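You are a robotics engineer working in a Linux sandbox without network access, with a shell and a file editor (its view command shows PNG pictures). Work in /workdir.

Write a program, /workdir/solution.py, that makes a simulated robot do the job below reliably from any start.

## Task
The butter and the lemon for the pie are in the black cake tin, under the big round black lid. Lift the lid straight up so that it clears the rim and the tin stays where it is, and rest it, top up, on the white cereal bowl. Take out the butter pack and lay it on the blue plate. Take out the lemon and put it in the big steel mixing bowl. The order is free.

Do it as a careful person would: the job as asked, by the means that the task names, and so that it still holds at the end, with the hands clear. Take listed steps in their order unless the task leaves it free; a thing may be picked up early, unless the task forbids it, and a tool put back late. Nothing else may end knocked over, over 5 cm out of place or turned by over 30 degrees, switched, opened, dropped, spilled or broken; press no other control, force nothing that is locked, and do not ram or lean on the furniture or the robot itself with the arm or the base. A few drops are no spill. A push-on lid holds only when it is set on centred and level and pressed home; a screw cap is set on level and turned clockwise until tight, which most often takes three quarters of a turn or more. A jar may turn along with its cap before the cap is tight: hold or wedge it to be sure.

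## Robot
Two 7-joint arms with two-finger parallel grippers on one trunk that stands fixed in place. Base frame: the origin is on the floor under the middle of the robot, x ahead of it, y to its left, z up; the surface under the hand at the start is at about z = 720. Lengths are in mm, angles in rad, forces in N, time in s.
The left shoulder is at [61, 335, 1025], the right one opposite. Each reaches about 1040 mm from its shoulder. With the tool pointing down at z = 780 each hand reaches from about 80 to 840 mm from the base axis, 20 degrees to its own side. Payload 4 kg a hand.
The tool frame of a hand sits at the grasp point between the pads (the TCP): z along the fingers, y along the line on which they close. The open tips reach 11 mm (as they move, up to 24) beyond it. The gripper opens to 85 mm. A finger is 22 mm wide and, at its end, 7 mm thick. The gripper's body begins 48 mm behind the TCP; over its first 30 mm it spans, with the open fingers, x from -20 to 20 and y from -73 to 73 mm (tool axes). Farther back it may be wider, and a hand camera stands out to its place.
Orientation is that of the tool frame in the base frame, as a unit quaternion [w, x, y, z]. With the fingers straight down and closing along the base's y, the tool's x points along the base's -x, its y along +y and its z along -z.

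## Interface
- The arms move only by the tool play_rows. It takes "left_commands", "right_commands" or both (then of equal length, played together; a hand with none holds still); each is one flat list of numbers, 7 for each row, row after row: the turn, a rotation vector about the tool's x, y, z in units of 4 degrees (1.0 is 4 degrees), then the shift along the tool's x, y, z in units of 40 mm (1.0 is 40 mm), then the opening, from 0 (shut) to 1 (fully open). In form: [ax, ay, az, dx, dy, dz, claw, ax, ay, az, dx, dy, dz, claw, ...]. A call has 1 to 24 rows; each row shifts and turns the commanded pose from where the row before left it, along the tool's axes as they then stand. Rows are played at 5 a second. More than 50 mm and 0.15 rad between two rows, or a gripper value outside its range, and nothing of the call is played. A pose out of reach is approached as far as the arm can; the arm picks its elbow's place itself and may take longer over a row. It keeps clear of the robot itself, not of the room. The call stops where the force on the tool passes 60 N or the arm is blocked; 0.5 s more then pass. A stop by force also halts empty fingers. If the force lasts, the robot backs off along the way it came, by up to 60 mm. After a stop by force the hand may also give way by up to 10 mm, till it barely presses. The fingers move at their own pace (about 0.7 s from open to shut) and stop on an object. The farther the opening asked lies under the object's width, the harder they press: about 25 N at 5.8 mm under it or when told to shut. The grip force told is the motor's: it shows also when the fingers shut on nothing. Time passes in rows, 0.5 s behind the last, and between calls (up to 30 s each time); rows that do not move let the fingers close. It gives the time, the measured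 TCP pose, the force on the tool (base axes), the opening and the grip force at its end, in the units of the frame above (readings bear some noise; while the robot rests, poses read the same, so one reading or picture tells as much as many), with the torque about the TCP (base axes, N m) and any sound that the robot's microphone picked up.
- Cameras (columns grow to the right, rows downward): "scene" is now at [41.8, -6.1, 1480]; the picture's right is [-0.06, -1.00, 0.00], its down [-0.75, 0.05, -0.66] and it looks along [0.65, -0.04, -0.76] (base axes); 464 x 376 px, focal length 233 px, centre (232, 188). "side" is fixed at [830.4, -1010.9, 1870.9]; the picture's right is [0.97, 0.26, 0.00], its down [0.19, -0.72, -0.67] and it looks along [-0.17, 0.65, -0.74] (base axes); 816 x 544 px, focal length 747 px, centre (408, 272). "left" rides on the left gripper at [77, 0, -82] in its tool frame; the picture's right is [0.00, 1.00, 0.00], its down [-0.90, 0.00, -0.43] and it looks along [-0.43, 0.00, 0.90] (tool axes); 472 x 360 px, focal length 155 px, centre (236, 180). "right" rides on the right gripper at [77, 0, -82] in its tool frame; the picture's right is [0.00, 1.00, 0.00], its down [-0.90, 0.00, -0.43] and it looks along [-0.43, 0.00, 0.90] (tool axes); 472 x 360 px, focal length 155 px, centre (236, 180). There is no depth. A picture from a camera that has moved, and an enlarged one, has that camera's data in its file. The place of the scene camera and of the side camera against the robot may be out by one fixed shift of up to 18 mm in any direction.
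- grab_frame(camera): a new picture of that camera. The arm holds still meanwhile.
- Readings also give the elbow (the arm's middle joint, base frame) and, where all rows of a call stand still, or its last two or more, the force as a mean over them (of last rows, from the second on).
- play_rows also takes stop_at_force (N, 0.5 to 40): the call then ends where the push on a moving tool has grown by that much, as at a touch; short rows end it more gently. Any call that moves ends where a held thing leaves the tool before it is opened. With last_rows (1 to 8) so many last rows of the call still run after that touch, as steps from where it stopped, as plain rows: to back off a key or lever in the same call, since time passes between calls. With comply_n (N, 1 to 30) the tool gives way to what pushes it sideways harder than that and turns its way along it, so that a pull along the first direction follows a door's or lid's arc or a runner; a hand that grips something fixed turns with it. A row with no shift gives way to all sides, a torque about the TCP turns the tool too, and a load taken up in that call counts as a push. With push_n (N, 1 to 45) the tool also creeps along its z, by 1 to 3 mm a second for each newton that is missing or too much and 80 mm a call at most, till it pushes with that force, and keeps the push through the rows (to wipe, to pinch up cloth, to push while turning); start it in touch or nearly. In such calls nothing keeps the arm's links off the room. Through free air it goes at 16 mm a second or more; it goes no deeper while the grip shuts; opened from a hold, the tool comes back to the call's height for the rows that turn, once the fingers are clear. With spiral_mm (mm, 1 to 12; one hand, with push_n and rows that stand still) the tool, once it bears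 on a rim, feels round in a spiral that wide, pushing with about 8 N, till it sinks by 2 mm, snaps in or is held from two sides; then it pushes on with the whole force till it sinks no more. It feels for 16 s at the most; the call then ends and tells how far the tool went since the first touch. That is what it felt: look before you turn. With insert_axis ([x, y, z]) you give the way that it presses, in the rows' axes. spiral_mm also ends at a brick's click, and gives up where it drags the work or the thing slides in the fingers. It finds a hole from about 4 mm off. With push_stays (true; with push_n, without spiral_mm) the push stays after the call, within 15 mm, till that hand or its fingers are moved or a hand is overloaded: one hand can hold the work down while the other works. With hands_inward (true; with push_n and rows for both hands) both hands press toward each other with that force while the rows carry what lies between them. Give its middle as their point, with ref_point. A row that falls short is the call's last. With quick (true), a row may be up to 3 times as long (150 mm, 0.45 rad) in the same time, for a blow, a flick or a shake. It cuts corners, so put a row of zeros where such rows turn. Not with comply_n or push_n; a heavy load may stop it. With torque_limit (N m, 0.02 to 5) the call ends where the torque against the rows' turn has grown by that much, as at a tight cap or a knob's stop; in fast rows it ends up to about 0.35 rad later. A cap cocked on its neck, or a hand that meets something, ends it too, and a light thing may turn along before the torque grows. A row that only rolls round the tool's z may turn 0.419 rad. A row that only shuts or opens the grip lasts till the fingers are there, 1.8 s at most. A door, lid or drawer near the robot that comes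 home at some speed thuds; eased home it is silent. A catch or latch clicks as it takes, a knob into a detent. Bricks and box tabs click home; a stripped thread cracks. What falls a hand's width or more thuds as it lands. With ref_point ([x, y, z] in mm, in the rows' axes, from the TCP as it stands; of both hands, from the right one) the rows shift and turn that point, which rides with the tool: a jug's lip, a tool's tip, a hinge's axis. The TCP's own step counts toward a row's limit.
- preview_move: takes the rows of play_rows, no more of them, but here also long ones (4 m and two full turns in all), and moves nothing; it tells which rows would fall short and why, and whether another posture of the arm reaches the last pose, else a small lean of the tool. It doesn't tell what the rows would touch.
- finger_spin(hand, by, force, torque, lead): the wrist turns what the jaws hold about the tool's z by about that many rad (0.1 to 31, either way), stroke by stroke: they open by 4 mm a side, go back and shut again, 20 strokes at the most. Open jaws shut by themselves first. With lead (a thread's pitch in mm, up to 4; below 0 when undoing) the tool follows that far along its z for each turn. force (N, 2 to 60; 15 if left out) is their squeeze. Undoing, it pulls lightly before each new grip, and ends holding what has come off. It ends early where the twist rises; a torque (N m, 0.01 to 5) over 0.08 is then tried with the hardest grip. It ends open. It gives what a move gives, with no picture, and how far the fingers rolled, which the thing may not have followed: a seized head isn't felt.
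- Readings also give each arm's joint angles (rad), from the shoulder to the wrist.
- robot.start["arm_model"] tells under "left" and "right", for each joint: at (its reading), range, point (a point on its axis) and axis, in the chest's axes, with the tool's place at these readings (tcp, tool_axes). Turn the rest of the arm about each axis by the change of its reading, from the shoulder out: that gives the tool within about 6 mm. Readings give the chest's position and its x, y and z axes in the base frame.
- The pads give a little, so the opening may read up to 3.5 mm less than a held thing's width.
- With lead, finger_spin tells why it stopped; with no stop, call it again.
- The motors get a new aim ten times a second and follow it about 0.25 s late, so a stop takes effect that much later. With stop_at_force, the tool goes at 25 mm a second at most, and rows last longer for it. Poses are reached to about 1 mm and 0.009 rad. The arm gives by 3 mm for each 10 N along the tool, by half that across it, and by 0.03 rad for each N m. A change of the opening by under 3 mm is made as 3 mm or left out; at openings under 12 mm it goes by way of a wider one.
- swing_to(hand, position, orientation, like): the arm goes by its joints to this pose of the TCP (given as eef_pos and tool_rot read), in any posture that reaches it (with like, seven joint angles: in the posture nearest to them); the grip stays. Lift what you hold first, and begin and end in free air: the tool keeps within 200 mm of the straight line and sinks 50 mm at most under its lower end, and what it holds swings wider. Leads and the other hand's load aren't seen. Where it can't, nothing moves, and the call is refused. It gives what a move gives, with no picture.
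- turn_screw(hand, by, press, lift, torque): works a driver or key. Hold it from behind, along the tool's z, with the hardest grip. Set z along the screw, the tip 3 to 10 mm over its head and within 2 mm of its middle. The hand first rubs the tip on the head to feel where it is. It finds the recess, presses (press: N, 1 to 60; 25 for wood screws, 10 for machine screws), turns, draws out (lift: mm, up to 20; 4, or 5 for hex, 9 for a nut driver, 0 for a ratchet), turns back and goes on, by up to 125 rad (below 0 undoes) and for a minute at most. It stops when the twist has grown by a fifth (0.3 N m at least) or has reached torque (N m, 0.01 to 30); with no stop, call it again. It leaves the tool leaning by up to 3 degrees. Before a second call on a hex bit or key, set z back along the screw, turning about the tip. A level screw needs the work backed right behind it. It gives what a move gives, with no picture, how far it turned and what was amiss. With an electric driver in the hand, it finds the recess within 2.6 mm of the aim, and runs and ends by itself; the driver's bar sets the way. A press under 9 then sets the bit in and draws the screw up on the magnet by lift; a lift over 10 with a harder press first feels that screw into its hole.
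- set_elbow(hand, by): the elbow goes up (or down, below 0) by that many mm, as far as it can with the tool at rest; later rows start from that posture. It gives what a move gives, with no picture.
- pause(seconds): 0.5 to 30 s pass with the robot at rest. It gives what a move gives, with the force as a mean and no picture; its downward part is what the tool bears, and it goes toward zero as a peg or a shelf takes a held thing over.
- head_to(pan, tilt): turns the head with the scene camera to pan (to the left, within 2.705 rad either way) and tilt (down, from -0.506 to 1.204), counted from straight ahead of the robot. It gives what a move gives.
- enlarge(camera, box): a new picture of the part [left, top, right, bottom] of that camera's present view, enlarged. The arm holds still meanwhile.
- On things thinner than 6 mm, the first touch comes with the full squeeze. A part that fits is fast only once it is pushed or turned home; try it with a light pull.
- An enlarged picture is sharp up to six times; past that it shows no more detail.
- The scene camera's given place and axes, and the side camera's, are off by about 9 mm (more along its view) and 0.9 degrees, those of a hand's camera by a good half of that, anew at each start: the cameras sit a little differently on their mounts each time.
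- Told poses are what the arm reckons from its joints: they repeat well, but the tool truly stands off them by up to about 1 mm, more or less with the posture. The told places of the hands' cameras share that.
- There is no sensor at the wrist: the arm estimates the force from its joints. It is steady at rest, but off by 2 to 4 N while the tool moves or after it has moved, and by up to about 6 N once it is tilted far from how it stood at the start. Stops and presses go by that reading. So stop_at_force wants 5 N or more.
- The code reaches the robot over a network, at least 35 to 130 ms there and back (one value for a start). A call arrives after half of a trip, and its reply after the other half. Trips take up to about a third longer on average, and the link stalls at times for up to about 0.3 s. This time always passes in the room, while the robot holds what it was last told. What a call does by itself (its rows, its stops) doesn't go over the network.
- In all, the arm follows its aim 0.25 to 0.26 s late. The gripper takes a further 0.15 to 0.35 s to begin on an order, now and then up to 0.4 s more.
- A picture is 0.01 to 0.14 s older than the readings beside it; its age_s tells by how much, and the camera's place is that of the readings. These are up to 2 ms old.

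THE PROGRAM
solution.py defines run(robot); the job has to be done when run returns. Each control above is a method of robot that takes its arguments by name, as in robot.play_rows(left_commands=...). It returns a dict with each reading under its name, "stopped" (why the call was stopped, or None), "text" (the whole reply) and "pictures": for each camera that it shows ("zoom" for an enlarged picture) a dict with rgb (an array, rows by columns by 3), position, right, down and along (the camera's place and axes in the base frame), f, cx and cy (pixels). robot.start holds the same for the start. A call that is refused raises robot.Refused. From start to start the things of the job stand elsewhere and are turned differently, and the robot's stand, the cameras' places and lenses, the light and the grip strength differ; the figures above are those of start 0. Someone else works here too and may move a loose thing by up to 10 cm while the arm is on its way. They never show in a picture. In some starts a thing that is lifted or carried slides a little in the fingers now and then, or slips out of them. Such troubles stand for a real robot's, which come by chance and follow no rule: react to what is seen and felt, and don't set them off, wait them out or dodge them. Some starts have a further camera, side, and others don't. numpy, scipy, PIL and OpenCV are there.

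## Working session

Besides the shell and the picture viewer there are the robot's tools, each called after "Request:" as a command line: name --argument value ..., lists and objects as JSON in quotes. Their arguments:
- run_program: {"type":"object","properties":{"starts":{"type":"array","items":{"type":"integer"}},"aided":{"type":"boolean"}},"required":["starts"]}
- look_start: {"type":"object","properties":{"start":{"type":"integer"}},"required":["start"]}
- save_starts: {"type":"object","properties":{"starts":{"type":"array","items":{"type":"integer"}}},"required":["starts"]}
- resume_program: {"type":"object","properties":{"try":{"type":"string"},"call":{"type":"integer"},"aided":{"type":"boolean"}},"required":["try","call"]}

Start 0 reads:
time_s: 0.0
left_eef_pos: [445.8, 113.8, 1100.8]
left_tool_rot: [0.0, 0.0, 1.0, -0.001]
left_ft_force: [0.0, 0.0, 0.0]
left_ft_torque: [0.0, 0.0, 0.0]
left_finger_gap: 85.2
left_finger_force: 0.2
left_joint angles: [0.18, 0.351, -0.496, 1.297, 0.164, 1.532, 2.485]
left_elbow: [201.0, 311.0, 1420.9]
right_eef_pos: [414.0, -199.5, 1085.3]
right_tool_rot: [0.0, 0.0, 1.0, 0.0]
right_ft_force: [0.0, 0.0, 0.0]
right_ft_torque: [0.0, 0.0, 0.0]
right_finger_gap: 85.2
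right_finger_force: 0.0
right_joint angles: [-0.457, 0.316, -1.094, 1.534, 0.281, 1.464, 2.496]
right_elbow: [168.0, -393.0, 1426.9]
chest position: [-0.0, -0.1, 1024.7]
chest axes: [[1.0, -0.0002, 0.0], [0.0002, 1.0, 0.0], [0.0, 0.0, 1.0]]
head pan, tilt: [-0.063, 0.857]
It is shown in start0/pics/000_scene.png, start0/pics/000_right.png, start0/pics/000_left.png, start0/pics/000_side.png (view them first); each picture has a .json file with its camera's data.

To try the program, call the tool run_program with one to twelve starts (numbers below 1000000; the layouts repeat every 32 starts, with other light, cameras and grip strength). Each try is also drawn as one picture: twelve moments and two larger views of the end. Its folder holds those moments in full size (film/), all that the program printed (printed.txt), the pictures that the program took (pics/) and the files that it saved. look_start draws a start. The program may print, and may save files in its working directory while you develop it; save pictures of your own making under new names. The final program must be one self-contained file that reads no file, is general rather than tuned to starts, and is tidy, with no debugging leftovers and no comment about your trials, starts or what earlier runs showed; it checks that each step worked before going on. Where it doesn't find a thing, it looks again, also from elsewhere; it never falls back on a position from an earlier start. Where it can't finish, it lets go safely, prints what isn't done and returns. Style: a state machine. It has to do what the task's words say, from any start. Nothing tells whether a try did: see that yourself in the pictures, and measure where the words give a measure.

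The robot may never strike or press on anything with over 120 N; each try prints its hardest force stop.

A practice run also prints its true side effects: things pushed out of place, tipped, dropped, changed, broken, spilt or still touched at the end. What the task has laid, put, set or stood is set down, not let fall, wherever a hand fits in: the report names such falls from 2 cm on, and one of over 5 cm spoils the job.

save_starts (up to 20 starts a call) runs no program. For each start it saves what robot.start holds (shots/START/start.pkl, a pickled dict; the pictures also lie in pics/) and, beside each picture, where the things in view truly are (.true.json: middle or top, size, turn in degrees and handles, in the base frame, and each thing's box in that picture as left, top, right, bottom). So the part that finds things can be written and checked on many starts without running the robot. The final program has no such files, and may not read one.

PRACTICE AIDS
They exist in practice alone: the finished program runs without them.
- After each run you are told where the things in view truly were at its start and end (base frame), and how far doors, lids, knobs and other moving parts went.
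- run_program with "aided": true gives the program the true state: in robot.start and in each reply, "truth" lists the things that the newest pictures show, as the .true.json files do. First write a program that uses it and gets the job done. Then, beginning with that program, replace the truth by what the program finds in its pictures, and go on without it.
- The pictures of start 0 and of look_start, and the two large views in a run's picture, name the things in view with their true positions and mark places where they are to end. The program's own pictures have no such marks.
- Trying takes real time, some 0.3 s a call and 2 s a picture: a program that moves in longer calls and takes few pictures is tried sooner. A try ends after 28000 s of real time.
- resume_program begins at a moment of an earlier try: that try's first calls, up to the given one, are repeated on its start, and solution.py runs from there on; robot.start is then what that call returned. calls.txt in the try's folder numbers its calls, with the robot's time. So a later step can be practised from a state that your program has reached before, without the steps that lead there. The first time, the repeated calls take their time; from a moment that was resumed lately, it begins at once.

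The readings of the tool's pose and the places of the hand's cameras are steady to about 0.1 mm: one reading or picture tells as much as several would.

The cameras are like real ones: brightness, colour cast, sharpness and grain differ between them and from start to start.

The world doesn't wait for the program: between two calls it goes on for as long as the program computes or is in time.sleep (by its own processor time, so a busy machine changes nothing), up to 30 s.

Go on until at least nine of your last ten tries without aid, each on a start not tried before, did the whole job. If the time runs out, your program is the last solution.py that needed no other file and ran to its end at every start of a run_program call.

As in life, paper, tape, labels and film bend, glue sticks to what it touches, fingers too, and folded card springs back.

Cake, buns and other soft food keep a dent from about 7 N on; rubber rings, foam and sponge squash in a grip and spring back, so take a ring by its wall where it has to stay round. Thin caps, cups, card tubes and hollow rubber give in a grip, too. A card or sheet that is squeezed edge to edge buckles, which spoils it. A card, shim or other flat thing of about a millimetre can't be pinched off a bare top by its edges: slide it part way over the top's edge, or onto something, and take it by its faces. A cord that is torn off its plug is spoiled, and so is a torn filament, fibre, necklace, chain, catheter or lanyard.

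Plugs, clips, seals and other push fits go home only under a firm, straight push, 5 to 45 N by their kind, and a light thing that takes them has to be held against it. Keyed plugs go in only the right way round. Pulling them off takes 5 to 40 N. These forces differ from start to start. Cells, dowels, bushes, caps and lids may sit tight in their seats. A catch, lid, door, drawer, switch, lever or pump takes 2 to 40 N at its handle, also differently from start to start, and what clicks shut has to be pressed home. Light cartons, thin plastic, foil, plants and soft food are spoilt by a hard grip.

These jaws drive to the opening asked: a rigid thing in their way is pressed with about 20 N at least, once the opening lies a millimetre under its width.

```bash
cd /workdir; ls -laR . | head -50; cat start0/pics/*.json; nproc; python3 -c "import numpy, scipy, cv2, PIL, sys; print(sys.version, numpy.__version__, scipy.__version__, cv2.__version__)"
```

```text
.:
total 16
drwxr-xr-x  4 agent agent 4096 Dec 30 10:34 .
drwxr-xr-x 22 root  root  4096 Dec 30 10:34 ..
drwxr-xr-x  2 agent agent 4096 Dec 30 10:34 pics
drwxr-xr-x  3 agent agent 4096 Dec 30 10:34 start0

./pics:
total 8
drwxr-xr-x 2 agent agent 4096 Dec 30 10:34 .
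drwxr-xr-x 4 agent agent 4096 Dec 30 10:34 ..

./start0:
total 12
drwxr-xr-x 3 agent agent 4096 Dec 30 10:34 .
drwxr-xr-x 4 agent agent 4096 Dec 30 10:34 ..
drwxr-xr-x 2 agent agent 4096 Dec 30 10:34 pics

./start0/pics:
total 1560
drwxr-xr-x 2 agent agent   4096 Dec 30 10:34 .
drwxr-xr-x 3 agent agent   4096 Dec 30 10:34 ..
-rw-r--r-- 1 agent agent    194 Jan  1  1970 000_left.json
-rw-r--r-- 1 agent agent 281382 Jan  1  1970 000_left.png
-rw-r--r-- 1 agent agent    188 Jan  1  1970 000_right.json
-rw-r--r-- 1 agent agent 248480 Jan  1  1970 000_right.png
-rw-r--r-- 1 agent agent    192 Jan  1  1970 000_scene.json
-rw-r--r-- 1 agent agent 289007 Jan  1  1970 000_scene.png
-rw-r--r-- 1 agent agent    196 Jan  1  1970 000_side.json
-rw-r--r-- 1 agent agent 748583 Jan  1  1970 000_side.png
{"position": [369.7, 113.0, 1181.6], "right": [0.0001, 1.0, -0.0019], "down": [0.9019, 0.0006, 0.4321], "along": [0.4321, -0.0017, -0.9019], "f": 155.0, "cx": 236.0, "cy": 180.0, "age_s": 0.037}{"position": [337.8, -199.0, 1166.9], "right": [-0.0001, 1.0, -0.0], "down": [0.9019, 0.0002, 0.432], "along": [0.432, -0.0, -0.9019], "f": 155.0, "cx": 236.0, "cy": 180.0, "age_s": 0.038}{"position": [41.8, -6.1, 1480.0], "right": [-0.0626, -0.998, 0.0], "down": [-0.7539, 0.0473, -0.6553], "along": [0.654, -0.041, -0.7554], "f": 232.6, "cx": 232.0, "cy": 188.0, "age_s": 0.032}{"position": [830.4, -1010.9, 1870.9], "right": [0.966, 0.2584, 0.0], "down": [0.1913, -0.7153, -0.6721], "along": [-0.1737, 0.6493, -0.7405], "f": 747.3, "cx": 408.0, "cy": 272.0, "age_s": 0.027}2
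3.13.15 (main, Aug  5 2026, 12:25:43) [GCC 15.3.0] 2.3.5 1.16.1 4.12.0
```

View /workdir/start0/pics/000_scene.png

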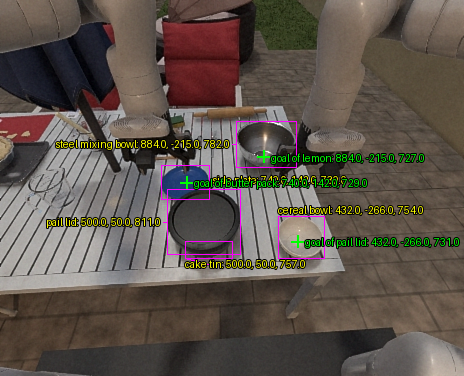

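View /workdir/start0/pics/000_side.png

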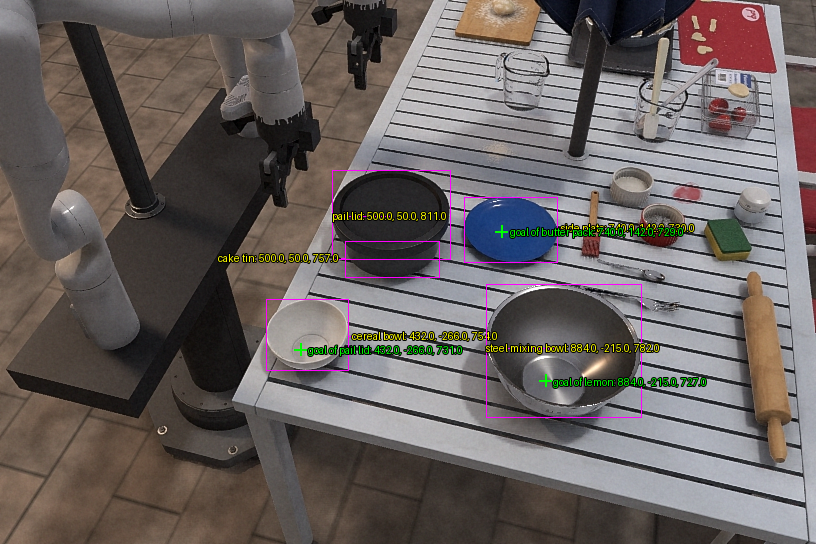

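View /workdir/start0/pics/000_left.png

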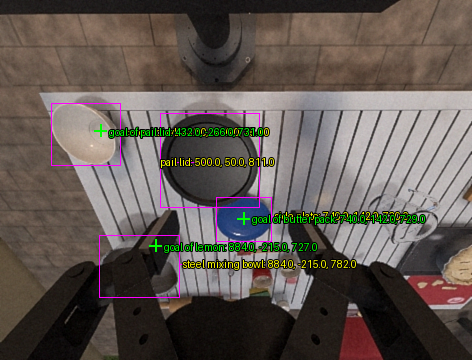

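View /workdir/start0/pics/000_right.png

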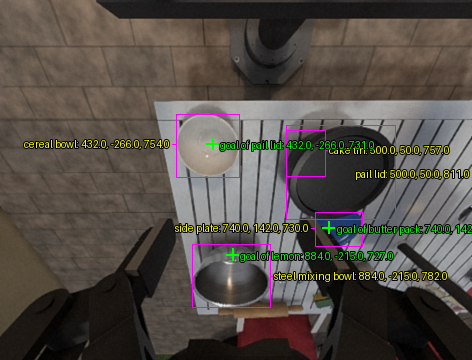

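Request:
save_starts --starts '[0,1,2,3,4,5,6,7,8,9,10,11,12,13,14,15,16,17,18,19]'

```text
shots/0: start.pkl, pics/000_scene.true.json, pics/000_right.true.json, pics/000_left.true.json, pics/000_side.true.json
shots/1: start.pkl, pics/000_scene.true.json, pics/000_right.true.json, pics/000_left.true.json, pics/000_side.true.json
shots/2: start.pkl, pics/000_scene.true.json, pics/000_right.true.json, pics/000_left.true.json, pics/000_side.true.json
shots/3: start.pkl, pics/000_scene.true.json, pics/000_right.true.json, pics/000_left.true.json, pics/000_side.true.json
shots/4: start.pkl, pics/000_scene.true.json, pics/000_right.true.json, pics/000_left.true.json, pics/000_side.true.json
shots/5: start.pkl, pics/000_scene.true.json, pics/000_right.true.json, pics/000_left.true.json, pics/000_side.true.json
shots/6: start.pkl, pics/000_scene.true.json, pics/000_right.true.json, pics/000_left.true.json, pics/000_side.true.json
shots/7: start.pkl, pics/000_scene.true.json, pics/000_right.true.json, pics/000_left.true.json, pics/000_side.true.json
shots/8: start.pkl, pics/000_scene.true.json, pics/000_right.true.json, pics/000_left.true.json, pics/000_side.true.json
shots/9: start.pkl, pics/000_scene.true.json, pics/000_right.true.json, pics/000_left.true.json, pics/000_side.true.json
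shots/10: start.pkl, pics/000_scene.true.json, pics/000_right.true.json, pics/000_left.true.json, pics/000_side.true.json
shots/11: start.pkl, pics/000_scene.true.json, pics/000_right.true.json, pics/000_left.true.json, pics/000_side.true.json
shots/12: start.pkl, pics/000_scene.true.json, pics/000_right.true.json, pics/000_left.true.json, pics/000_side.true.json
shots/13: start.pkl, pics/000_scene.true.json, pics/000_right.true.json, pics/000_left.true.json, pics/000_side.true.json
shots/14: start.pkl, pics/000_scene.true.json, pics/000_right.true.json, pics/000_left.true.json, pics/000_side.true.json
shots/15: start.pkl, pics/000_scene.true.json, pics/000_right.true.json, pics/000_left.true.json, pics/000_side.true.json
shots/16: start.pkl, pics/000_scene.true.json, pics/000_right.true.json, pics/000_left.true.json, pics/000_side.true.json
shots/17: start.pkl, pics/000_scene.true.json, pics/000_right.true.json, pics/000_left.true.json, pics/000_side.true.json
shots/18: start.pkl, pics/000_scene.true.json, pics/000_right.true.json, pics/000_left.true.json, pics/000_side.true.json
shots/19: start.pkl, pics/000_scene.true.json, pics/000_right.true.json, pics/000_left.true.json, pics/000_side.true.json
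```

```bash
cd /workdir; ls . shots shots/0 shots/0/pics; cat shots/0/pics/*scene.true.json
```

```text
.:
pics
shots
start0

shots:
0
1
10
11
12
13
14
15
16
17
18
19
2
3
4
5
6
7
8
9

shots/0:
pics
start.pkl

shots/0/pics:
000_left.json
000_left.png
000_left.true.json
000_right.json
000_right.png
000_right.true.json
000_scene.json
000_scene.png
000_scene.true.json
000_side.json
000_side.png
000_side.true.json
{"time_s": 0.0, "things": [{"name": "pail lid", "centre": [500.0, 50.0, 811.0], "size": [242.0, 242.0, 32.0], "yaw": -90.0, "tilt": 0, "foot_top_z": [795.0, 827.0], "box": [167, 189, 240, 254]}, {"name": "cereal bowl", "centre": [432.0, -266.0, 754.0], "size": [150.0, 148.0, 68.0], "yaw": 70.0, "tilt": 0, "foot_top_z": [720.0, 788.0], "box": [278, 216, 324, 258]}, {"name": "side plate", "centre": [740.0, 142.0, 730.0], "size": [200.0, 197.0, 20.0], "yaw": 175.0, "tilt": 0, "foot_top_z": [720.0, 740.0], "box": [161, 165, 209, 199]}, {"name": "steel mixing bowl", "centre": [884.0, -215.0, 782.0], "size": [260.0, 256.0, 125.0], "yaw": -134.0, "tilt": 0, "foot_top_z": [720.0, 845.0], "box": [236, 121, 296, 167]}, {"name": "cake tin", "centre": [500.0, 50.0, 757.0], "size": [210.0, 207.0, 75.0], "yaw": -90.0, "tilt": 0, "foot_top_z": [720.0, 795.0], "box": [185, 241, 232, 258]}]}
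```

Request:
save_starts --starts '[20,21,22,23,24,25,26,27,28,29,30,31]'

```text
shots/20: start.pkl, pics/000_scene.true.json, pics/000_right.true.json, pics/000_left.true.json, pics/000_side.true.json
shots/21: start.pkl, pics/000_scene.true.json, pics/000_right.true.json, pics/000_left.true.json, pics/000_side.true.json
shots/22: start.pkl, pics/000_scene.true.json, pics/000_right.true.json, pics/000_left.true.json, pics/000_side.true.json
shots/23: start.pkl, pics/000_scene.true.json, pics/000_right.true.json, pics/000_left.true.json, pics/000_side.true.json
shots/24: start.pkl, pics/000_scene.true.json, pics/000_right.true.json, pics/000_left.true.json, pics/000_side.true.json
shots/25: start.pkl, pics/000_scene.true.json, pics/000_right.true.json, pics/000_left.true.json, pics/000_side.true.json
shots/26: start.pkl, pics/000_scene.true.json, pics/000_right.true.json, pics/000_left.true.json, pics/000_side.true.json
shots/27: start.pkl, pics/000_scene.true.json, pics/000_right.true.json, pics/000_left.true.json, pics/000_side.true.json
shots/28: start.pkl, pics/000_scene.true.json, pics/000_right.true.json, pics/000_left.true.json, pics/000_side.true.json
shots/29: start.pkl, pics/000_scene.true.json, pics/000_right.true.json, pics/000_left.true.json, pics/000_side.true.json
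shots/30: start.pkl, pics/000_scene.true.json, pics/000_right.true.json, pics/000_left.true.json, pics/000_side.true.json
shots/31: start.pkl, pics/000_scene.true.json, pics/000_right.true.json, pics/000_left.true.json, pics/000_side.true.json
```

```bash
cd /workdir; python3 -c "
import pickle,json,glob
s=pickle.load(open('shots/0/start.pkl','rb'))
for k,v in s.items():
    if k=='pictures':
        for c,p in v.items(): print(c,{a:(b.shape if hasattr(b,'shape') and a=='rgb' else b) for a,b in p.items()})
    else: print(repr(k),repr(v))
"
```

```text
'stopped' None
'text' 'time_s: 0.0\nleft_eef_pos: [445.8, 113.8, 1100.8]\nleft_tool_rot: [0.0, 0.0, 1.0, -0.001]\nleft_ft_force: [0.0, 0.0, 0.0]\nleft_ft_torque: [0.0, 0.0, 0.0]\nleft_finger_gap: 85.2\nleft_finger_force: 0.2\nleft_joint angles: [0.18, 0.351, -0.496, 1.297, 0.164, 1.532, 2.485]\nleft_elbow: [201.0, 311.0, 1420.9]\nright_eef_pos: [414.0, -199.5, 1085.3]\nright_tool_rot: [0.0, 0.0, 1.0, 0.0]\nright_ft_force: [0.0, 0.0, 0.0]\nright_ft_torque: [0.0, 0.0, 0.0]\nright_finger_gap: 85.2\nright_finger_force: 0.0\nright_joint angles: [-0.457, 0.316, -1.094, 1.534, 0.281, 1.464, 2.496]\nright_elbow: [168.0, -393.0, 1426.9]\nchest position: [-0.0, -0.1, 1024.7]\nchest axes: [[1.0, -0.0002, 0.0], [0.0002, 1.0, 0.0], [0.0, 0.0, 1.0]]\nhead pan, tilt: [-0.063, 0.857]'
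'time_s' 0.0
'left_eef_pos' [445.8, 113.8, 1100.8]
'left_tool_rot' [0.0, 0.0, 1.0, -0.001]
'left_ft_force' [0.0, 0.0, 0.0]
'left_ft_torque' [0.0, 0.0, 0.0]
'left_finger_gap' 85.2
'left_finger_force' 0.2
'left_joint angles' [0.18, 0.351, -0.496, 1.297, 0.164, 1.532, 2.485]
'left_elbow' [201.0, 311.0, 1420.9]
'right_eef_pos' [414.0, -199.5, 1085.3]
'right_tool_rot' [0.0, 0.0, 1.0, 0.0]
'right_ft_force' [0.0, 0.0, 0.0]
'right_ft_torque' [0.0, 0.0, 0.0]
'right_finger_gap' 85.2
'right_finger_force' 0.0
'right_joint angles' [-0.457, 0.316, -1.094, 1.534, 0.281, 1.464, 2.496]
'right_elbow' [168.0, -393.0, 1426.9]
'chest position' [-0.0, -0.1, 1024.7]
'chest axes' [[1.0, -0.0002, 0.0], [0.0002, 1.0, 0.0], [0.0, 0.0, 1.0]]
'head pan, tilt' [-0.063, 0.857]
scene {'position': array([  41.8,   -6.1, 1480. ]), 'right': array([-0.0626, -0.998 ,  0.    ]), 'down': array([-0.7539,  0.0473, -0.6553]), 'along': array([ 0.654 , -0.041 , -0.7554]), 'f': 232.6, 'cx': 232.0, 'cy': 188.0, 'age_s': 0.032, 'rgb': (376, 464, 3)}
right {'position': array([ 337.8, -199. , 1166.9]), 'right': array([-1.e-04,  1.e+00, -0.e+00]), 'down': array([9.019e-01, 2.000e-04, 4.320e-01]), 'along': array([ 0.432 , -0.    , -0.9019]), 'f': 155.0, 'cx': 236.0, 'cy': 180.0, 'age_s': 0.038, 'rgb': (360, 472, 3)}
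left {'position': array([ 369.7,  113. , 1181.6]), 'right': array([ 1.0e-04,  1.0e+00, -1.9e-03]), 'down': array([9.019e-01, 6.000e-04, 4.321e-01]), 'along': array([ 0.4321, -0.0017, -0.9019]), 'f': 155.0, 'cx': 236.0, 'cy': 180.0, 'age_s': 0.037, 'rgb': (360, 472, 3)}
side {'position': array([  830.4, -1010.9,  1870.9]), 'right': array([0.966 , 0.2584, 0.    ]), 'down': array([ 0.1913, -0.7153, -0.6721]), 'along': array([-0.1737,  0.6493, -0.7405]), 'f': 747.3, 'cx': 408.0, 'cy': 272.0, 'age_s': 0.027, 'rgb': (544, 816, 3)}
'arm_model' {'left': {'at': [0.17907, 0.35099, -0.49602, 1.29713, 0.16389, 1.53257, 2.48605], 'range': [[-3.05433, 3.05433], [-2.19911, 2.19911], [-3.05433, 3.05433], [0.03491, 2.53073], [-3.05433, 3.05433], [-2.04204, 2.04204], [-3.05433, 3.05433]], 'point': [[60.0, 330.0, -128.4], [61.0, 335.3, 0.0], [133.3, 328.7, 197.6], [200.6, 310.8, 396.2], [362.0, 178.8, 389.4], [445.8, 114.2, 385.4], [445.7, 113.9, 218.0]], 'axis': [[0.0, 0.0, -1.0], [0.1781, 0.984, 0.0], [0.3383, -0.0612, 0.939], [0.5964, 0.7858, -0.1636], [0.7922, -0.6091, -0.0374], [0.6095, 0.7928, -0.0006], [0.0003, -0.001, -1.0]], 'slides': [False, False, False, False, False, False, False], 'tcp': [445.8, 113.7, 75.9], 'tool_axes': [[-1.0, -0.0001, -0.0003], [-0.0001, 1.0, -0.001], [0.0003, -0.001, -1.0]]}, 'right': {'at': [-0.45763, 0.31521, -1.09467, 1.53345, 0.28013, 1.46398, 2.4953], 'range': [[-3.05433, 3.05433], [-2.19911, 2.19911], [-3.05433, 3.05433], [0.03491, 2.53073], [-3.05433, 3.05433], [-2.04204, 2.04204], [-3.05433, 3.05433]], 'point': [[60.0, -330.0, -128.4], [57.6, -334.8, 0.0], [113.3, -369.4, 200.0], [168.3, -393.2, 401.8], [330.2, -263.3, 381.4], [414.1, -199.7, 370.1], [414.0, -199.4, 202.6]], 'axis': [[0.0, 0.0, 1.0], [0.4419, 0.8971, 0.0], [-0.2782, 0.137, -0.9507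], [-0.5555, 0.7846, 0.2756], [-0.7935, -0.5992, 0.1064], [-0.6025, 0.7981, 0.0007], [0.0002, -0.0007, 1.0]], 'slides': [False, False, False, False, False, False, False], 'tcp': [413.9, -199.3, 60.6], 'tool_axes': [[-1.0, -0.0005, 0.0002], [-0.0005, 1.0, 0.0007], [-0.0002, 0.0007, -1.0]]}}
```

```bash
cd /workdir; cat > lay.py <<'E'
import pickle,json,glob
for i in range(32):
    s=pickle.load(open(f'shots/{i}/start.pkl','rb'))
    T={}
    for f in glob.glob(f'shots/{i}/pics/*.true.json'):
        for t in json.load(open(f))['things']: T[t['name']]=t
    print(i,'|'.join(f"{n[:9]} {[int(x) for x in t['centre']]} {[int(x) for x in t['size']]}" for n,t in sorted(T.items())), list(s['pictures']), s['head pan, tilt'])
E
python3 lay.py
```

```text
0 cake tin [500, 50, 757] [210, 207, 75]|cereal bo [432, -266, 754] [150, 148, 68]|pail lid [500, 50, 811] [242, 242, 32]|side plat [740, 142, 730] [200, 197, 20]|steel mix [884, -215, 782] [260, 256, 125] ['scene', 'right', 'left', 'side'] [-0.063, 0.857]
1 cake tin [500, 100, 757] [210, 207, 75]|cereal bo [417, -190, 754] [150, 148, 68]|pail lid [500, 100, 811] [242, 242, 32]|side plat [760, 150, 730] [200, 197, 20]|steel mix [837, -189, 782] [260, 256, 125] ['scene', 'right', 'left', 'side'] [-0.307, 0.763]
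2 cake tin [350, 150, 757] [210, 207, 75]|cereal bo [302, -238, 754] [150, 148, 68]|pail lid [350, 150, 811] [242, 242, 32]|side plat [610, 200, 730] [200, 197, 20]|steel mix [852, -138, 782] [260, 256, 125] ['scene', 'right', 'left', 'side'] [0.18, 0.963]
3 cake tin [350, 150, 757] [210, 207, 75]|cereal bo [286, -202, 754] [150, 148, 68]|pail lid [350, 150, 811] [242, 242, 32]|side plat [598, 295, 730] [200, 197, 20]|steel mix [860, -116, 782] [260, 256, 125] ['scene', 'right', 'left', 'side'] [-0.051, 0.935]
4 cake tin [500, 150, 757] [210, 207, 75]|cereal bo [438, -210, 754] [150, 148, 68]|pail lid [500, 150, 811] [242, 242, 32]|side plat [742, 411, 730] [200, 197, 20]|steel mix [870, -132, 782] [260, 256, 125] ['scene', 'right', 'left', 'side'] [0.002, 0.773]
5 cake tin [350, 150, 757] [210, 207, 75]|cereal bo [465, -139, 754] [150, 148, 68]|pail lid [350, 150, 811] [242, 242, 32]|side plat [610, 200, 730] [200, 197, 20]|steel mix [838, -94, 782] [260, 256, 125] ['scene', 'right', 'left', 'side'] [-0.019, 0.909]
6 cake tin [500, 100, 757] [210, 207, 75]|cereal bo [493, -261, 754] [150, 148, 68]|pail lid [500, 100, 811] [242, 242, 32]|side plat [739, 250, 730] [200, 197, 20]|steel mix [961, -191, 782] [260, 256, 125] ['scene', 'right', 'left', 'side'] [0.129, 0.784]
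7 cake tin [500, 50, 757] [210, 207, 75]|cereal bo [567, -342, 754] [150, 148, 68]|pail lid [500, 50, 811] [242, 242, 32]|side plat [676, 295, 730] [200, 197, 20]|steel mix [872, -217, 782] [260, 256, 125] ['scene', 'right', 'left', 'side'] [0.016, 0.791]
8 cake tin [500, 100, 757] [210, 207, 75]|cereal bo [437, -223, 754] [150, 148, 68]|pail lid [500, 100, 811] [242, 242, 32]|side plat [752, 118, 730] [200, 197, 20]|steel mix [911, -164, 782] [260, 256, 125] ['scene', 'right', 'left', 'side'] [-0.119, 0.918]
9 cake tin [550, 100, 757] [210, 207, 75]|cereal bo [574, -143, 754] [150, 148, 68]|pail lid [550, 100, 811] [242, 242, 32]|side plat [788, 245, 730] [200, 197, 20]|steel mix [961, -129, 782] [260, 256, 125] ['scene', 'right', 'left', 'side'] [0.201, 0.737]
10 cake tin [500, 100, 757] [210, 207, 75]|cereal bo [728, -134, 754] [150, 148, 68]|pail lid [500, 100, 811] [242, 242, 32]|side plat [709, 380, 730] [200, 197, 20]|steel mix [991, -135, 782] [260, 256, 125] ['scene', 'right', 'left', 'side'] [0.129, 0.929]
11 cake tin [450, 100, 757] [210, 207, 75]|cereal bo [428, -129, 754] [150, 148, 68]|pail lid [450, 100, 811] [242, 242, 32]|side plat [710, 150, 730] [200, 197, 20]|steel mix [806, -142, 782] [260, 256, 125] ['scene', 'right', 'left', 'side'] [-0.272, 0.998]
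12 cake tin [550, 150, 757] [210, 207, 75]|cereal bo [491, -233, 754] [150, 148, 68]|pail lid [550, 150, 811] [242, 242, 32]|side plat [768, 140, 730] [200, 197, 20]|steel mix [756, -147, 782] [260, 256, 125] ['scene', 'right', 'left', 'side'] [-0.188, 0.871]
13 cake tin [500, 150, 757] [210, 207, 75]|cereal bo [445, -198, 754] [150, 148, 68]|pail lid [500, 150, 811] [242, 242, 32]|side plat [739, 395, 730] [200, 197, 20]|steel mix [986, -96, 782] [260, 256, 125] ['scene', 'right', 'left', 'side'] [0.269, 0.956]
14 cake tin [500, 100, 757] [210, 207, 75]|cereal bo [622, -239, 754] [150, 148, 68]|pail lid [500, 100, 811] [242, 242, 32]|side plat [742, 103, 730] [200, 197, 20]|steel mix [927, -204, 782] [260, 256, 125] ['scene', 'right', 'left', 'side'] [-0.014, 0.787]
15 cake tin [500, 100, 757] [210, 207, 75]|cereal bo [447, -161, 754] [150, 148, 68]|pail lid [500, 100, 811] [242, 242, 32]|side plat [754, 209, 730] [200, 197, 20]|steel mix [765, -200, 782] [260, 256, 125] ['scene', 'right', 'left', 'side'] [-0.175, 0.97]
16 cake tin [500, 100, 757] [210, 207, 75]|cereal bo [536, -270, 754] [150, 148, 68]|pail lid [500, 100, 811] [242, 242, 32]|side plat [750, 188, 730] [200, 197, 20]|steel mix [851, -156, 782] [260, 256, 125] ['scene', 'right', 'left', 'side'] [-0.185, 0.719]
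17 cake tin [500, 100, 757] [210, 207, 75]|cereal bo [474, -219, 754] [150, 148, 68]|pail lid [500, 100, 811] [242, 242, 32]|side plat [745, 225, 730] [200, 197, 20]|steel mix [906, -212, 782] [260, 256, 125] ['scene', 'right', 'left', 'side'] [0.037, 0.78]
18 cake tin [350, 150, 757] [210, 207, 75]|cereal bo [325, -214, 754] [150, 148, 68]|pail lid [350, 150, 811] [242, 242, 32]|side plat [610, 200, 730] [200, 197, 20]|steel mix [885, -144, 782] [260, 256, 125] ['scene', 'right', 'left', 'side'] [0.215, 0.958]
19 cake tin [500, 100, 757] [210, 207, 75]|cereal bo [425, -262, 754] [150, 148, 68]|pail lid [500, 100, 811] [242, 242, 32]|side plat [756, 186, 730] [200, 197, 20]|steel mix [1000, -194, 782] [260, 256, 125] ['scene', 'right', 'left', 'side'] [-0.182, 0.93]
20 cake tin [500, 100, 757] [210, 207, 75]|cereal bo [463, -166, 754] [150, 148, 68]|pail lid [500, 100, 811] [242, 242, 32]|side plat [749, 210, 730] [200, 197, 20]|steel mix [988, -176, 782] [260, 256, 125] ['scene', 'right', 'left', 'side'] [-0.072, 0.805]
21 cake tin [500, 100, 757] [210, 207, 75]|cereal bo [451, -259, 754] [150, 148, 68]|pail lid [500, 100, 811] [242, 242, 32]|side plat [760, 150, 730] [200, 197, 20]|steel mix [893, -127, 782] [260, 256, 125] ['scene', 'right', 'left', 'side'] [-0.325, 1.005]
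22 cake tin [550, 100, 757] [210, 207, 75]|cereal bo [562, -275, 754] [150, 148, 68]|pail lid [550, 100, 811] [242, 242, 32]|side plat [791, 245, 730] [200, 197, 20]|steel mix [981, -192, 782] [260, 256, 125] ['scene', 'right', 'left', 'side'] [-0.131, 0.703]
23 cake tin [550, 100, 757] [210, 207, 75]|cereal bo [694, -282, 754] [150, 148, 68]|pail lid [550, 100, 811] [242, 242, 32]|side plat [798, 206, 730] [200, 197, 20]|steel mix [997, -167, 782] [260, 256, 125] ['scene', 'right', 'left', 'side'] [-0.012, 0.754]
24 cake tin [450, 50, 757] [210, 207, 75]|cereal bo [408, -176, 754] [150, 148, 68]|pail lid [450, 50, 811] [242, 242, 32]|side plat [694, 208, 730] [200, 197, 20]|steel mix [768, -230, 782] [260, 256, 125] ['scene', 'right', 'left', 'side'] [-0.138, 0.955]
25 cake tin [450, 50, 757] [210, 207, 75]|cereal bo [607, -342, 754] [150, 148, 68]|pail lid [450, 50, 811] [242, 242, 32]|side plat [687, 134, 730] [200, 197, 20]|steel mix [897, -218, 782] [260, 256, 125] ['scene', 'right', 'left', 'side'] [-0.182, 0.846]
26 cake tin [500, 100, 757] [210, 207, 75]|cereal bo [449, -171, 754] [150, 148, 68]|pail lid [500, 100, 811] [242, 242, 32]|side plat [748, 290, 730] [200, 197, 20]|steel mix [919, -236, 782] [260, 256, 125] ['scene', 'right', 'left', 'side'] [-0.126, 0.937]
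27 cake tin [500, 100, 757] [210, 207, 75]|cereal bo [591, -225, 754] [150, 148, 68]|pail lid [500, 100, 811] [242, 242, 32]|side plat [656, 361, 730] [200, 197, 20]|steel mix [881, -165, 782] [260, 256, 125] ['scene', 'right', 'left', 'side'] [0.056, 0.932]
28 cake tin [500, 50, 757] [210, 207, 75]|cereal bo [666, -232, 754] [150, 148, 68]|pail lid [500, 50, 811] [242, 242, 32]|side plat [734, 151, 730] [200, 197, 20]|steel mix [976, -229, 782] [260, 256, 125] ['scene', 'right', 'left', 'side'] [-0.175, 0.789]
29 cake tin [450, 150, 757] [210, 207, 75]|cereal bo [403, -222, 754] [150, 148, 68]|pail lid [450, 150, 811] [242, 242, 32]|side plat [716, 234, 730] [200, 197, 20]|steel mix [764, -185, 782] [260, 256, 125] ['scene', 'right', 'left', 'side'] [-0.255, 0.923]
30 cake tin [500, 150, 757] [210, 207, 75]|cereal bo [521, -196, 754] [150, 148, 68]|pail lid [500, 150, 811] [242, 242, 32]|side plat [728, 262, 730] [200, 197, 20]|steel mix [886, -163, 782] [260, 256, 125] ['scene', 'right', 'left', 'side'] [0.147, 0.744]
31 cake tin [550, 150, 757] [210, 207, 75]|cereal bo [559, -99, 754] [150, 148, 68]|pail lid [550, 150, 811] [242, 242, 32]|side plat [810, 200, 730] [200, 197, 20]|steel mix [955, -175, 782] [260, 256, 125] ['scene', 'right', 'left', 'side'] [0.038, 0.869]
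```

```bash
cd /workdir; mkdir -p v; python3 -c "
from PIL import Image
for k in range(2):
    im=Image.new('RGB',(464*4,376*4))
    for j in range(16):
        im.paste(Image.open(f'shots/{k*16+j}/pics/000_scene.png'),(464*(j%4),376*(j//4)))
    im.save(f'v/scenes{k}.png')
"
```

```text
(no output)
```

View /workdir/v/scenes0.png

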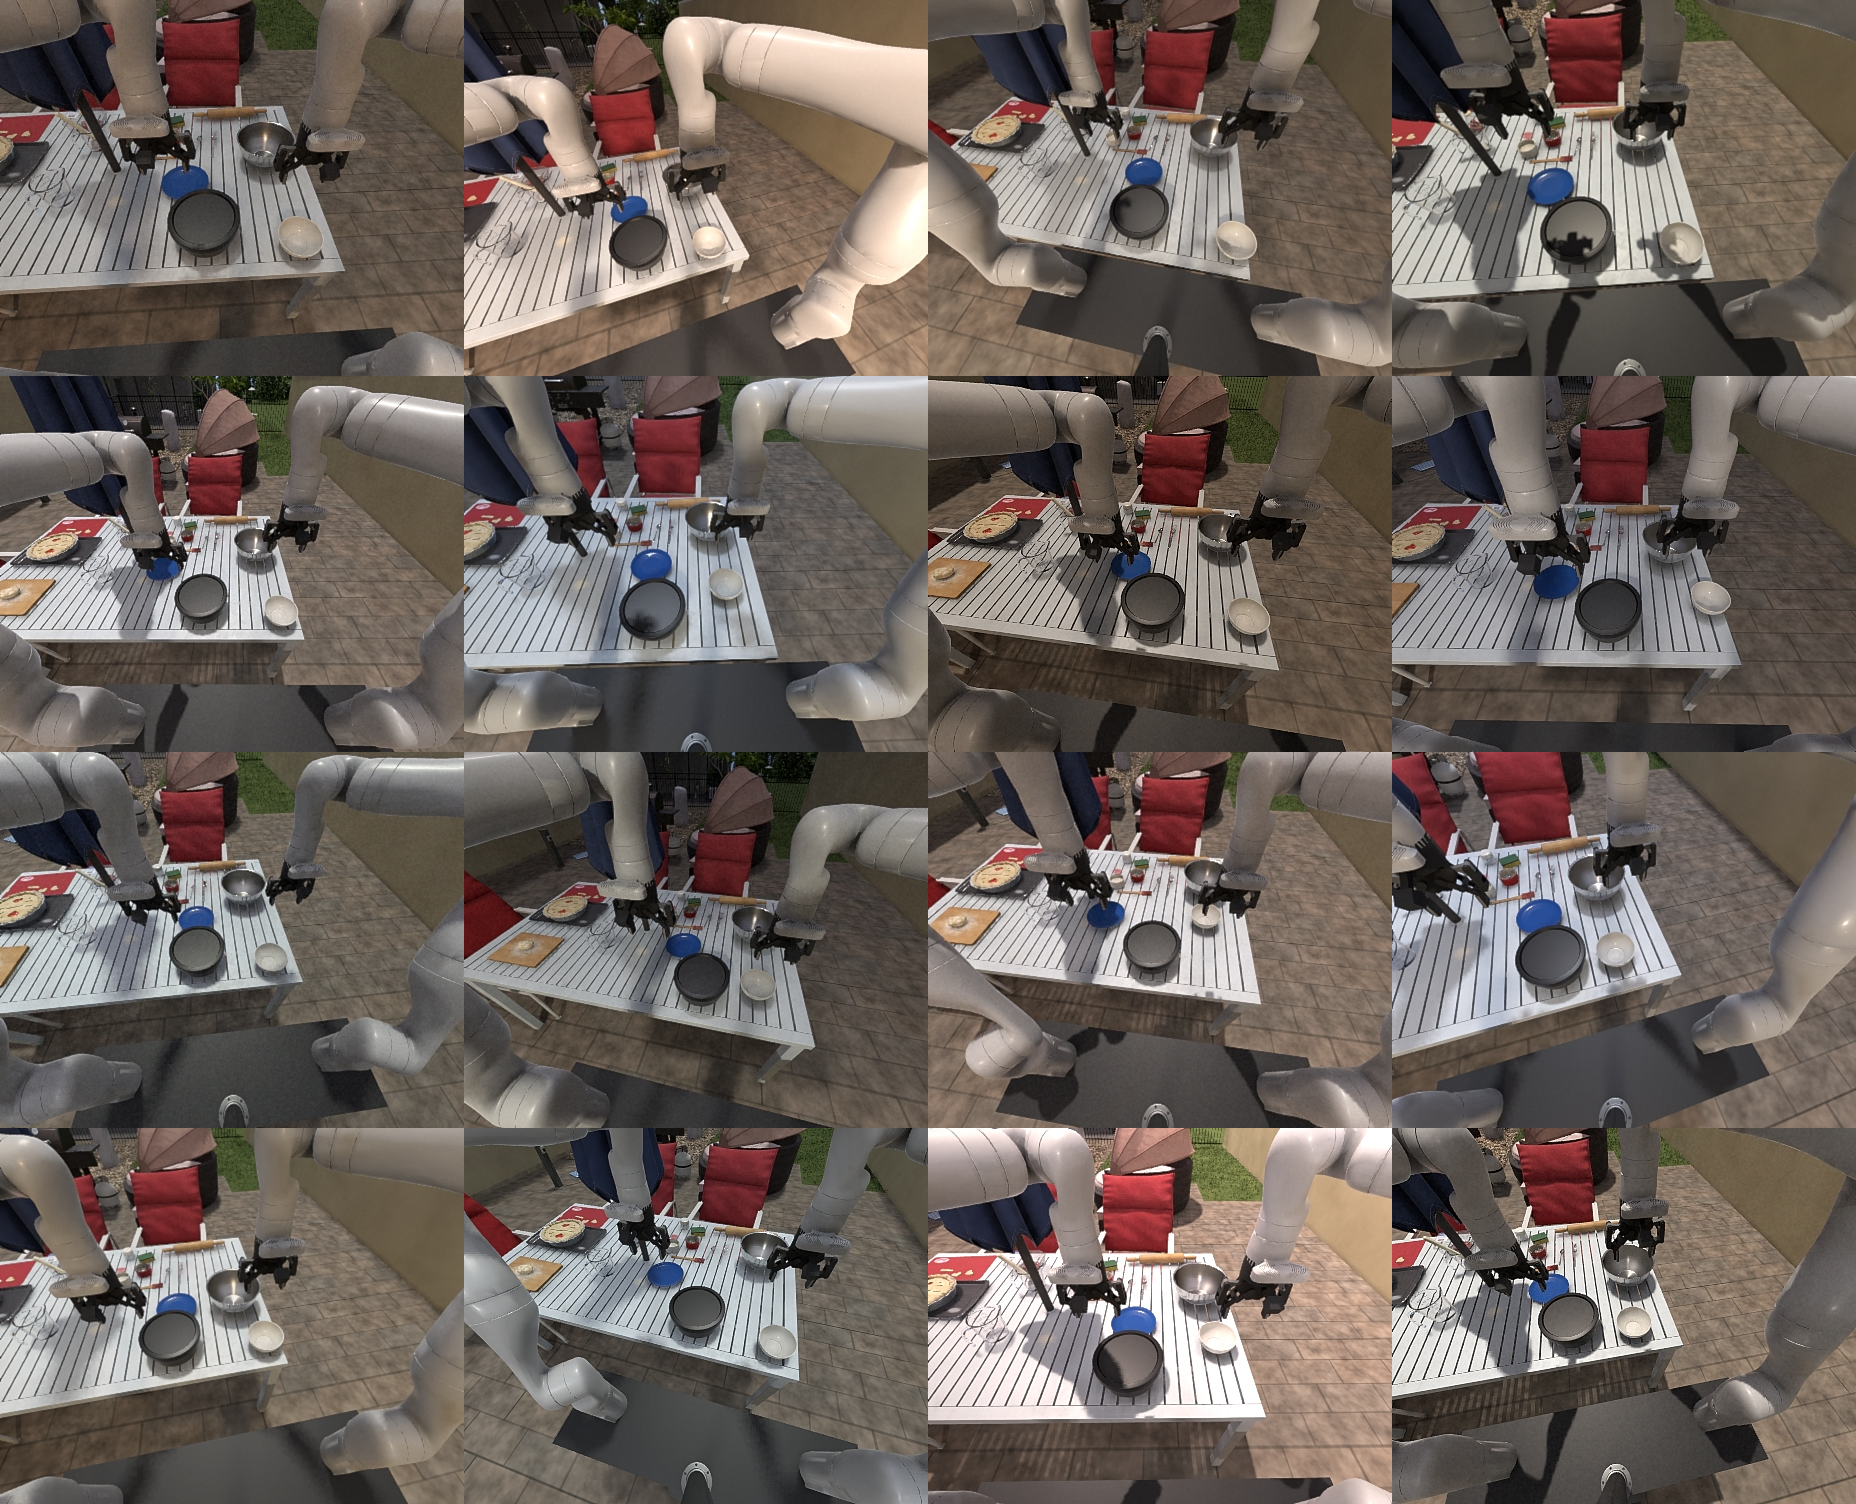

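View /workdir/v/scenes1.png

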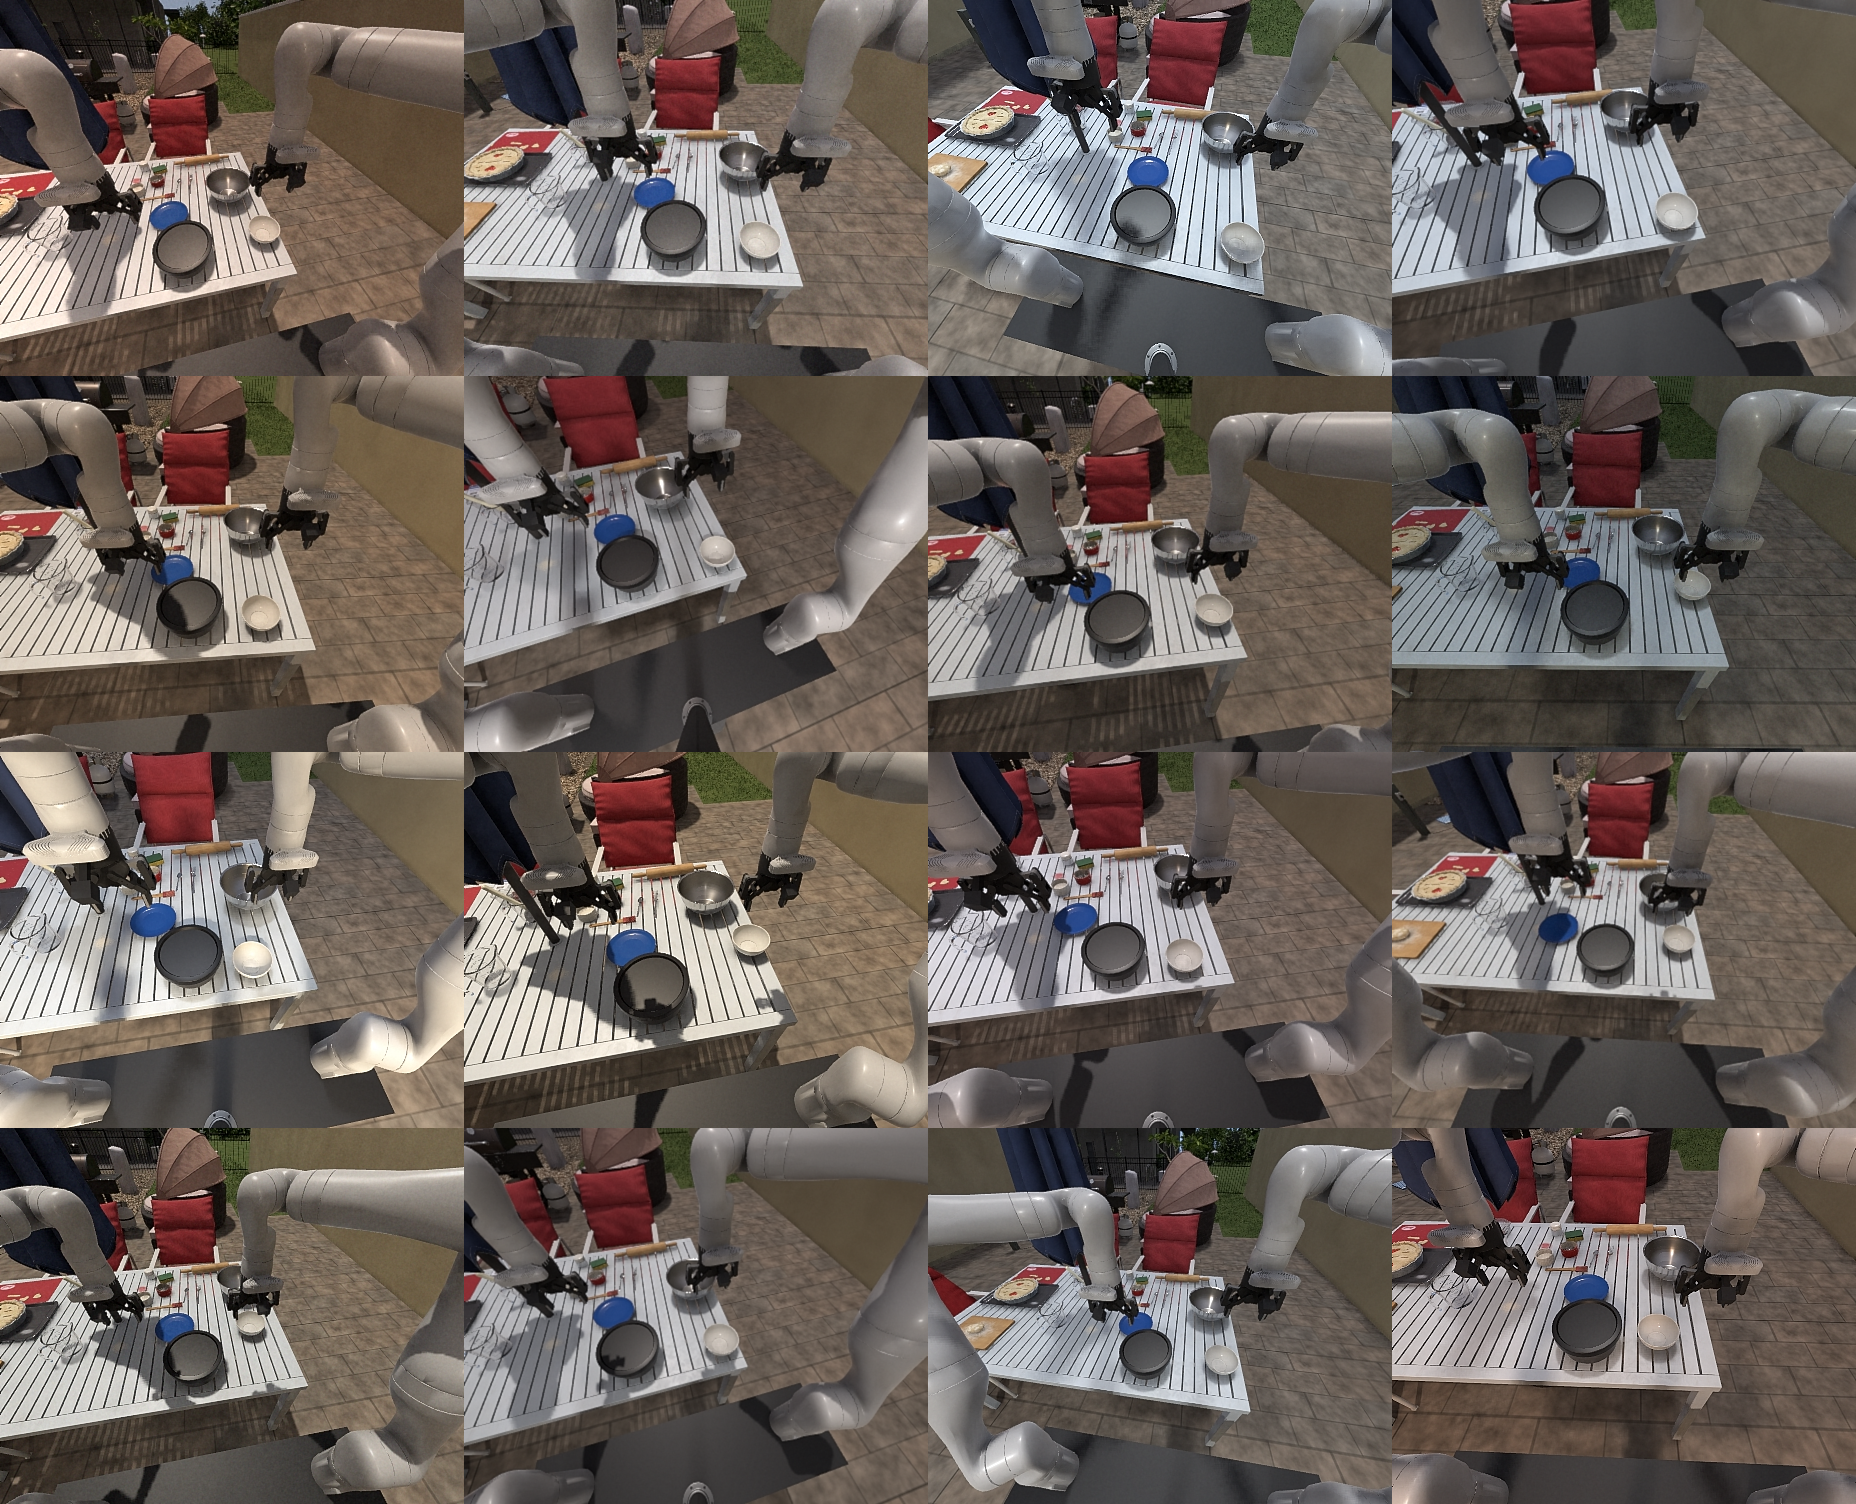

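```bash
cd /workdir; cat > lib.py <<'E'
import numpy as np
from scipy.spatial.transform import Rotation as Rot
from PIL import Image
def qmat(q): return Rot.from_quat([q[1],q[2],q[3],q[0]]).as_matrix()
def mquat(R):
    x,y,z,w=Rot.from_matrix(R).as_quat(); return [float(w),float(x),float(y),float(z)]
def frame(z,y):
    z=np.array(z,float); z/=np.linalg.norm(z); y=np.array(y,float); y-=z*(y@z); y/=np.linalg.norm(y)
    return np.column_stack([np.cross(y,z),y,z])
class B:
    def __init__(s,robot):
        s.r=robot; s.last=robot.start
        s.claw={h:min(1,robot.start[h+'_finger_gap']/85) for h in('left','right')}
    def pose(s,h): return np.array(s.last[h+'_eef_pos']),qmat(s.last[h+'_tool_rot'])
    def rows(s,h,p,R,claw,step=40,astep=0.13,n=None):
        p0,R0=s.pose(h); p=np.array(p,float)
        if R is None: R=R0
        rv=Rot.from_matrix(R0.T@R).as_rotvec()
        if n is None: n=max(1,int(np.ceil(max(np.linalg.norm(p-p0)/step,np.linalg.norm(rv)/astep))))
        out=[]
        for i in range(n):
            Ri=R0@Rot.from_rotvec(rv*i/n).as_matrix()
            out.append([*(np.degrees(rv/n)/4),*(Ri.T@(p-p0)/n/40),claw])
        return out
    def go(s,h,p,R=None,claw=None,step=40,astep=0.13,**kw):
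        if claw is not None: s.claw[h]=claw
        rows=s.rows(h,p,R,s.claw[h],step,astep)
        for i in range(0,len(rows),24):
            s.last=s.r.play_rows(**{h+'_commands':[float(x) for r in rows[i:i+24] for x in r]},**kw)
            if s.last['stopped']: break
        s.rep(h,p)
        return s.last
    def rep(s,h,p=None):
        L=s.last
        print(h,'to',None if p is None else np.round(p,1),'at',L[h+'_eef_pos'],L[h+'_tool_rot'],'F',L[h+'_ft_force'],'T',L[h+'_ft_torque'],'gap',L[h+'_finger_gap'],L[h+'_finger_force'],'q',L[h+'_joint angles'],'stop',L['stopped'])
    def grip(s,h,c):
        s.claw[h]=c
        s.last=s.r.play_rows(**{h+'_commands':[0,0,0,0,0,0,c]}); s.rep(h); return s.last
def proj(pic,P):
    d=np.array(P,float)-pic['position']; z=d@pic['along']
    return np.stack([pic['cx']+pic['f']*(d@pic['right'])/z,pic['cy']+pic['f']*(d@pic['down'])/z],-1)
def zoom(b,cam,P,half):
    pic=b.r.grab_frame(camera=cam)['pictures'][cam]
    u,v=proj(pic,P); H,W=pic['rgb'].shape[:2]
    box=[int(max(0,u-half)),int(max(0,v-half*.78)),int(min(W,u+half)),int(min(H,v+half*.78))]
    return b.r.enlarge(camera=cam,box=box)
E
cat > ex.py <<'E'
def run(robot):
    b=B(robot)
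    print(robot.start['truth'])
    L=np.array([500,50,811.])
    r=zoom(b,'side',L,75); print(r['text']); print({k:v for k,v in r['pictures']['zoom'].items() if k!='rgb'})
    zoom(b,'scene',L,50)
    b.go('right',[480,-200,1000])
    r=b.go('right',[500,-150,900],frame([0,1,-.8],[1,0,0]))
    print(r['text'], r.keys(), r['pictures'].keys())
    zoom(b,'right',L,120)
E
cat lib.py ex.py > solution.py
```

```text
(no output)
```

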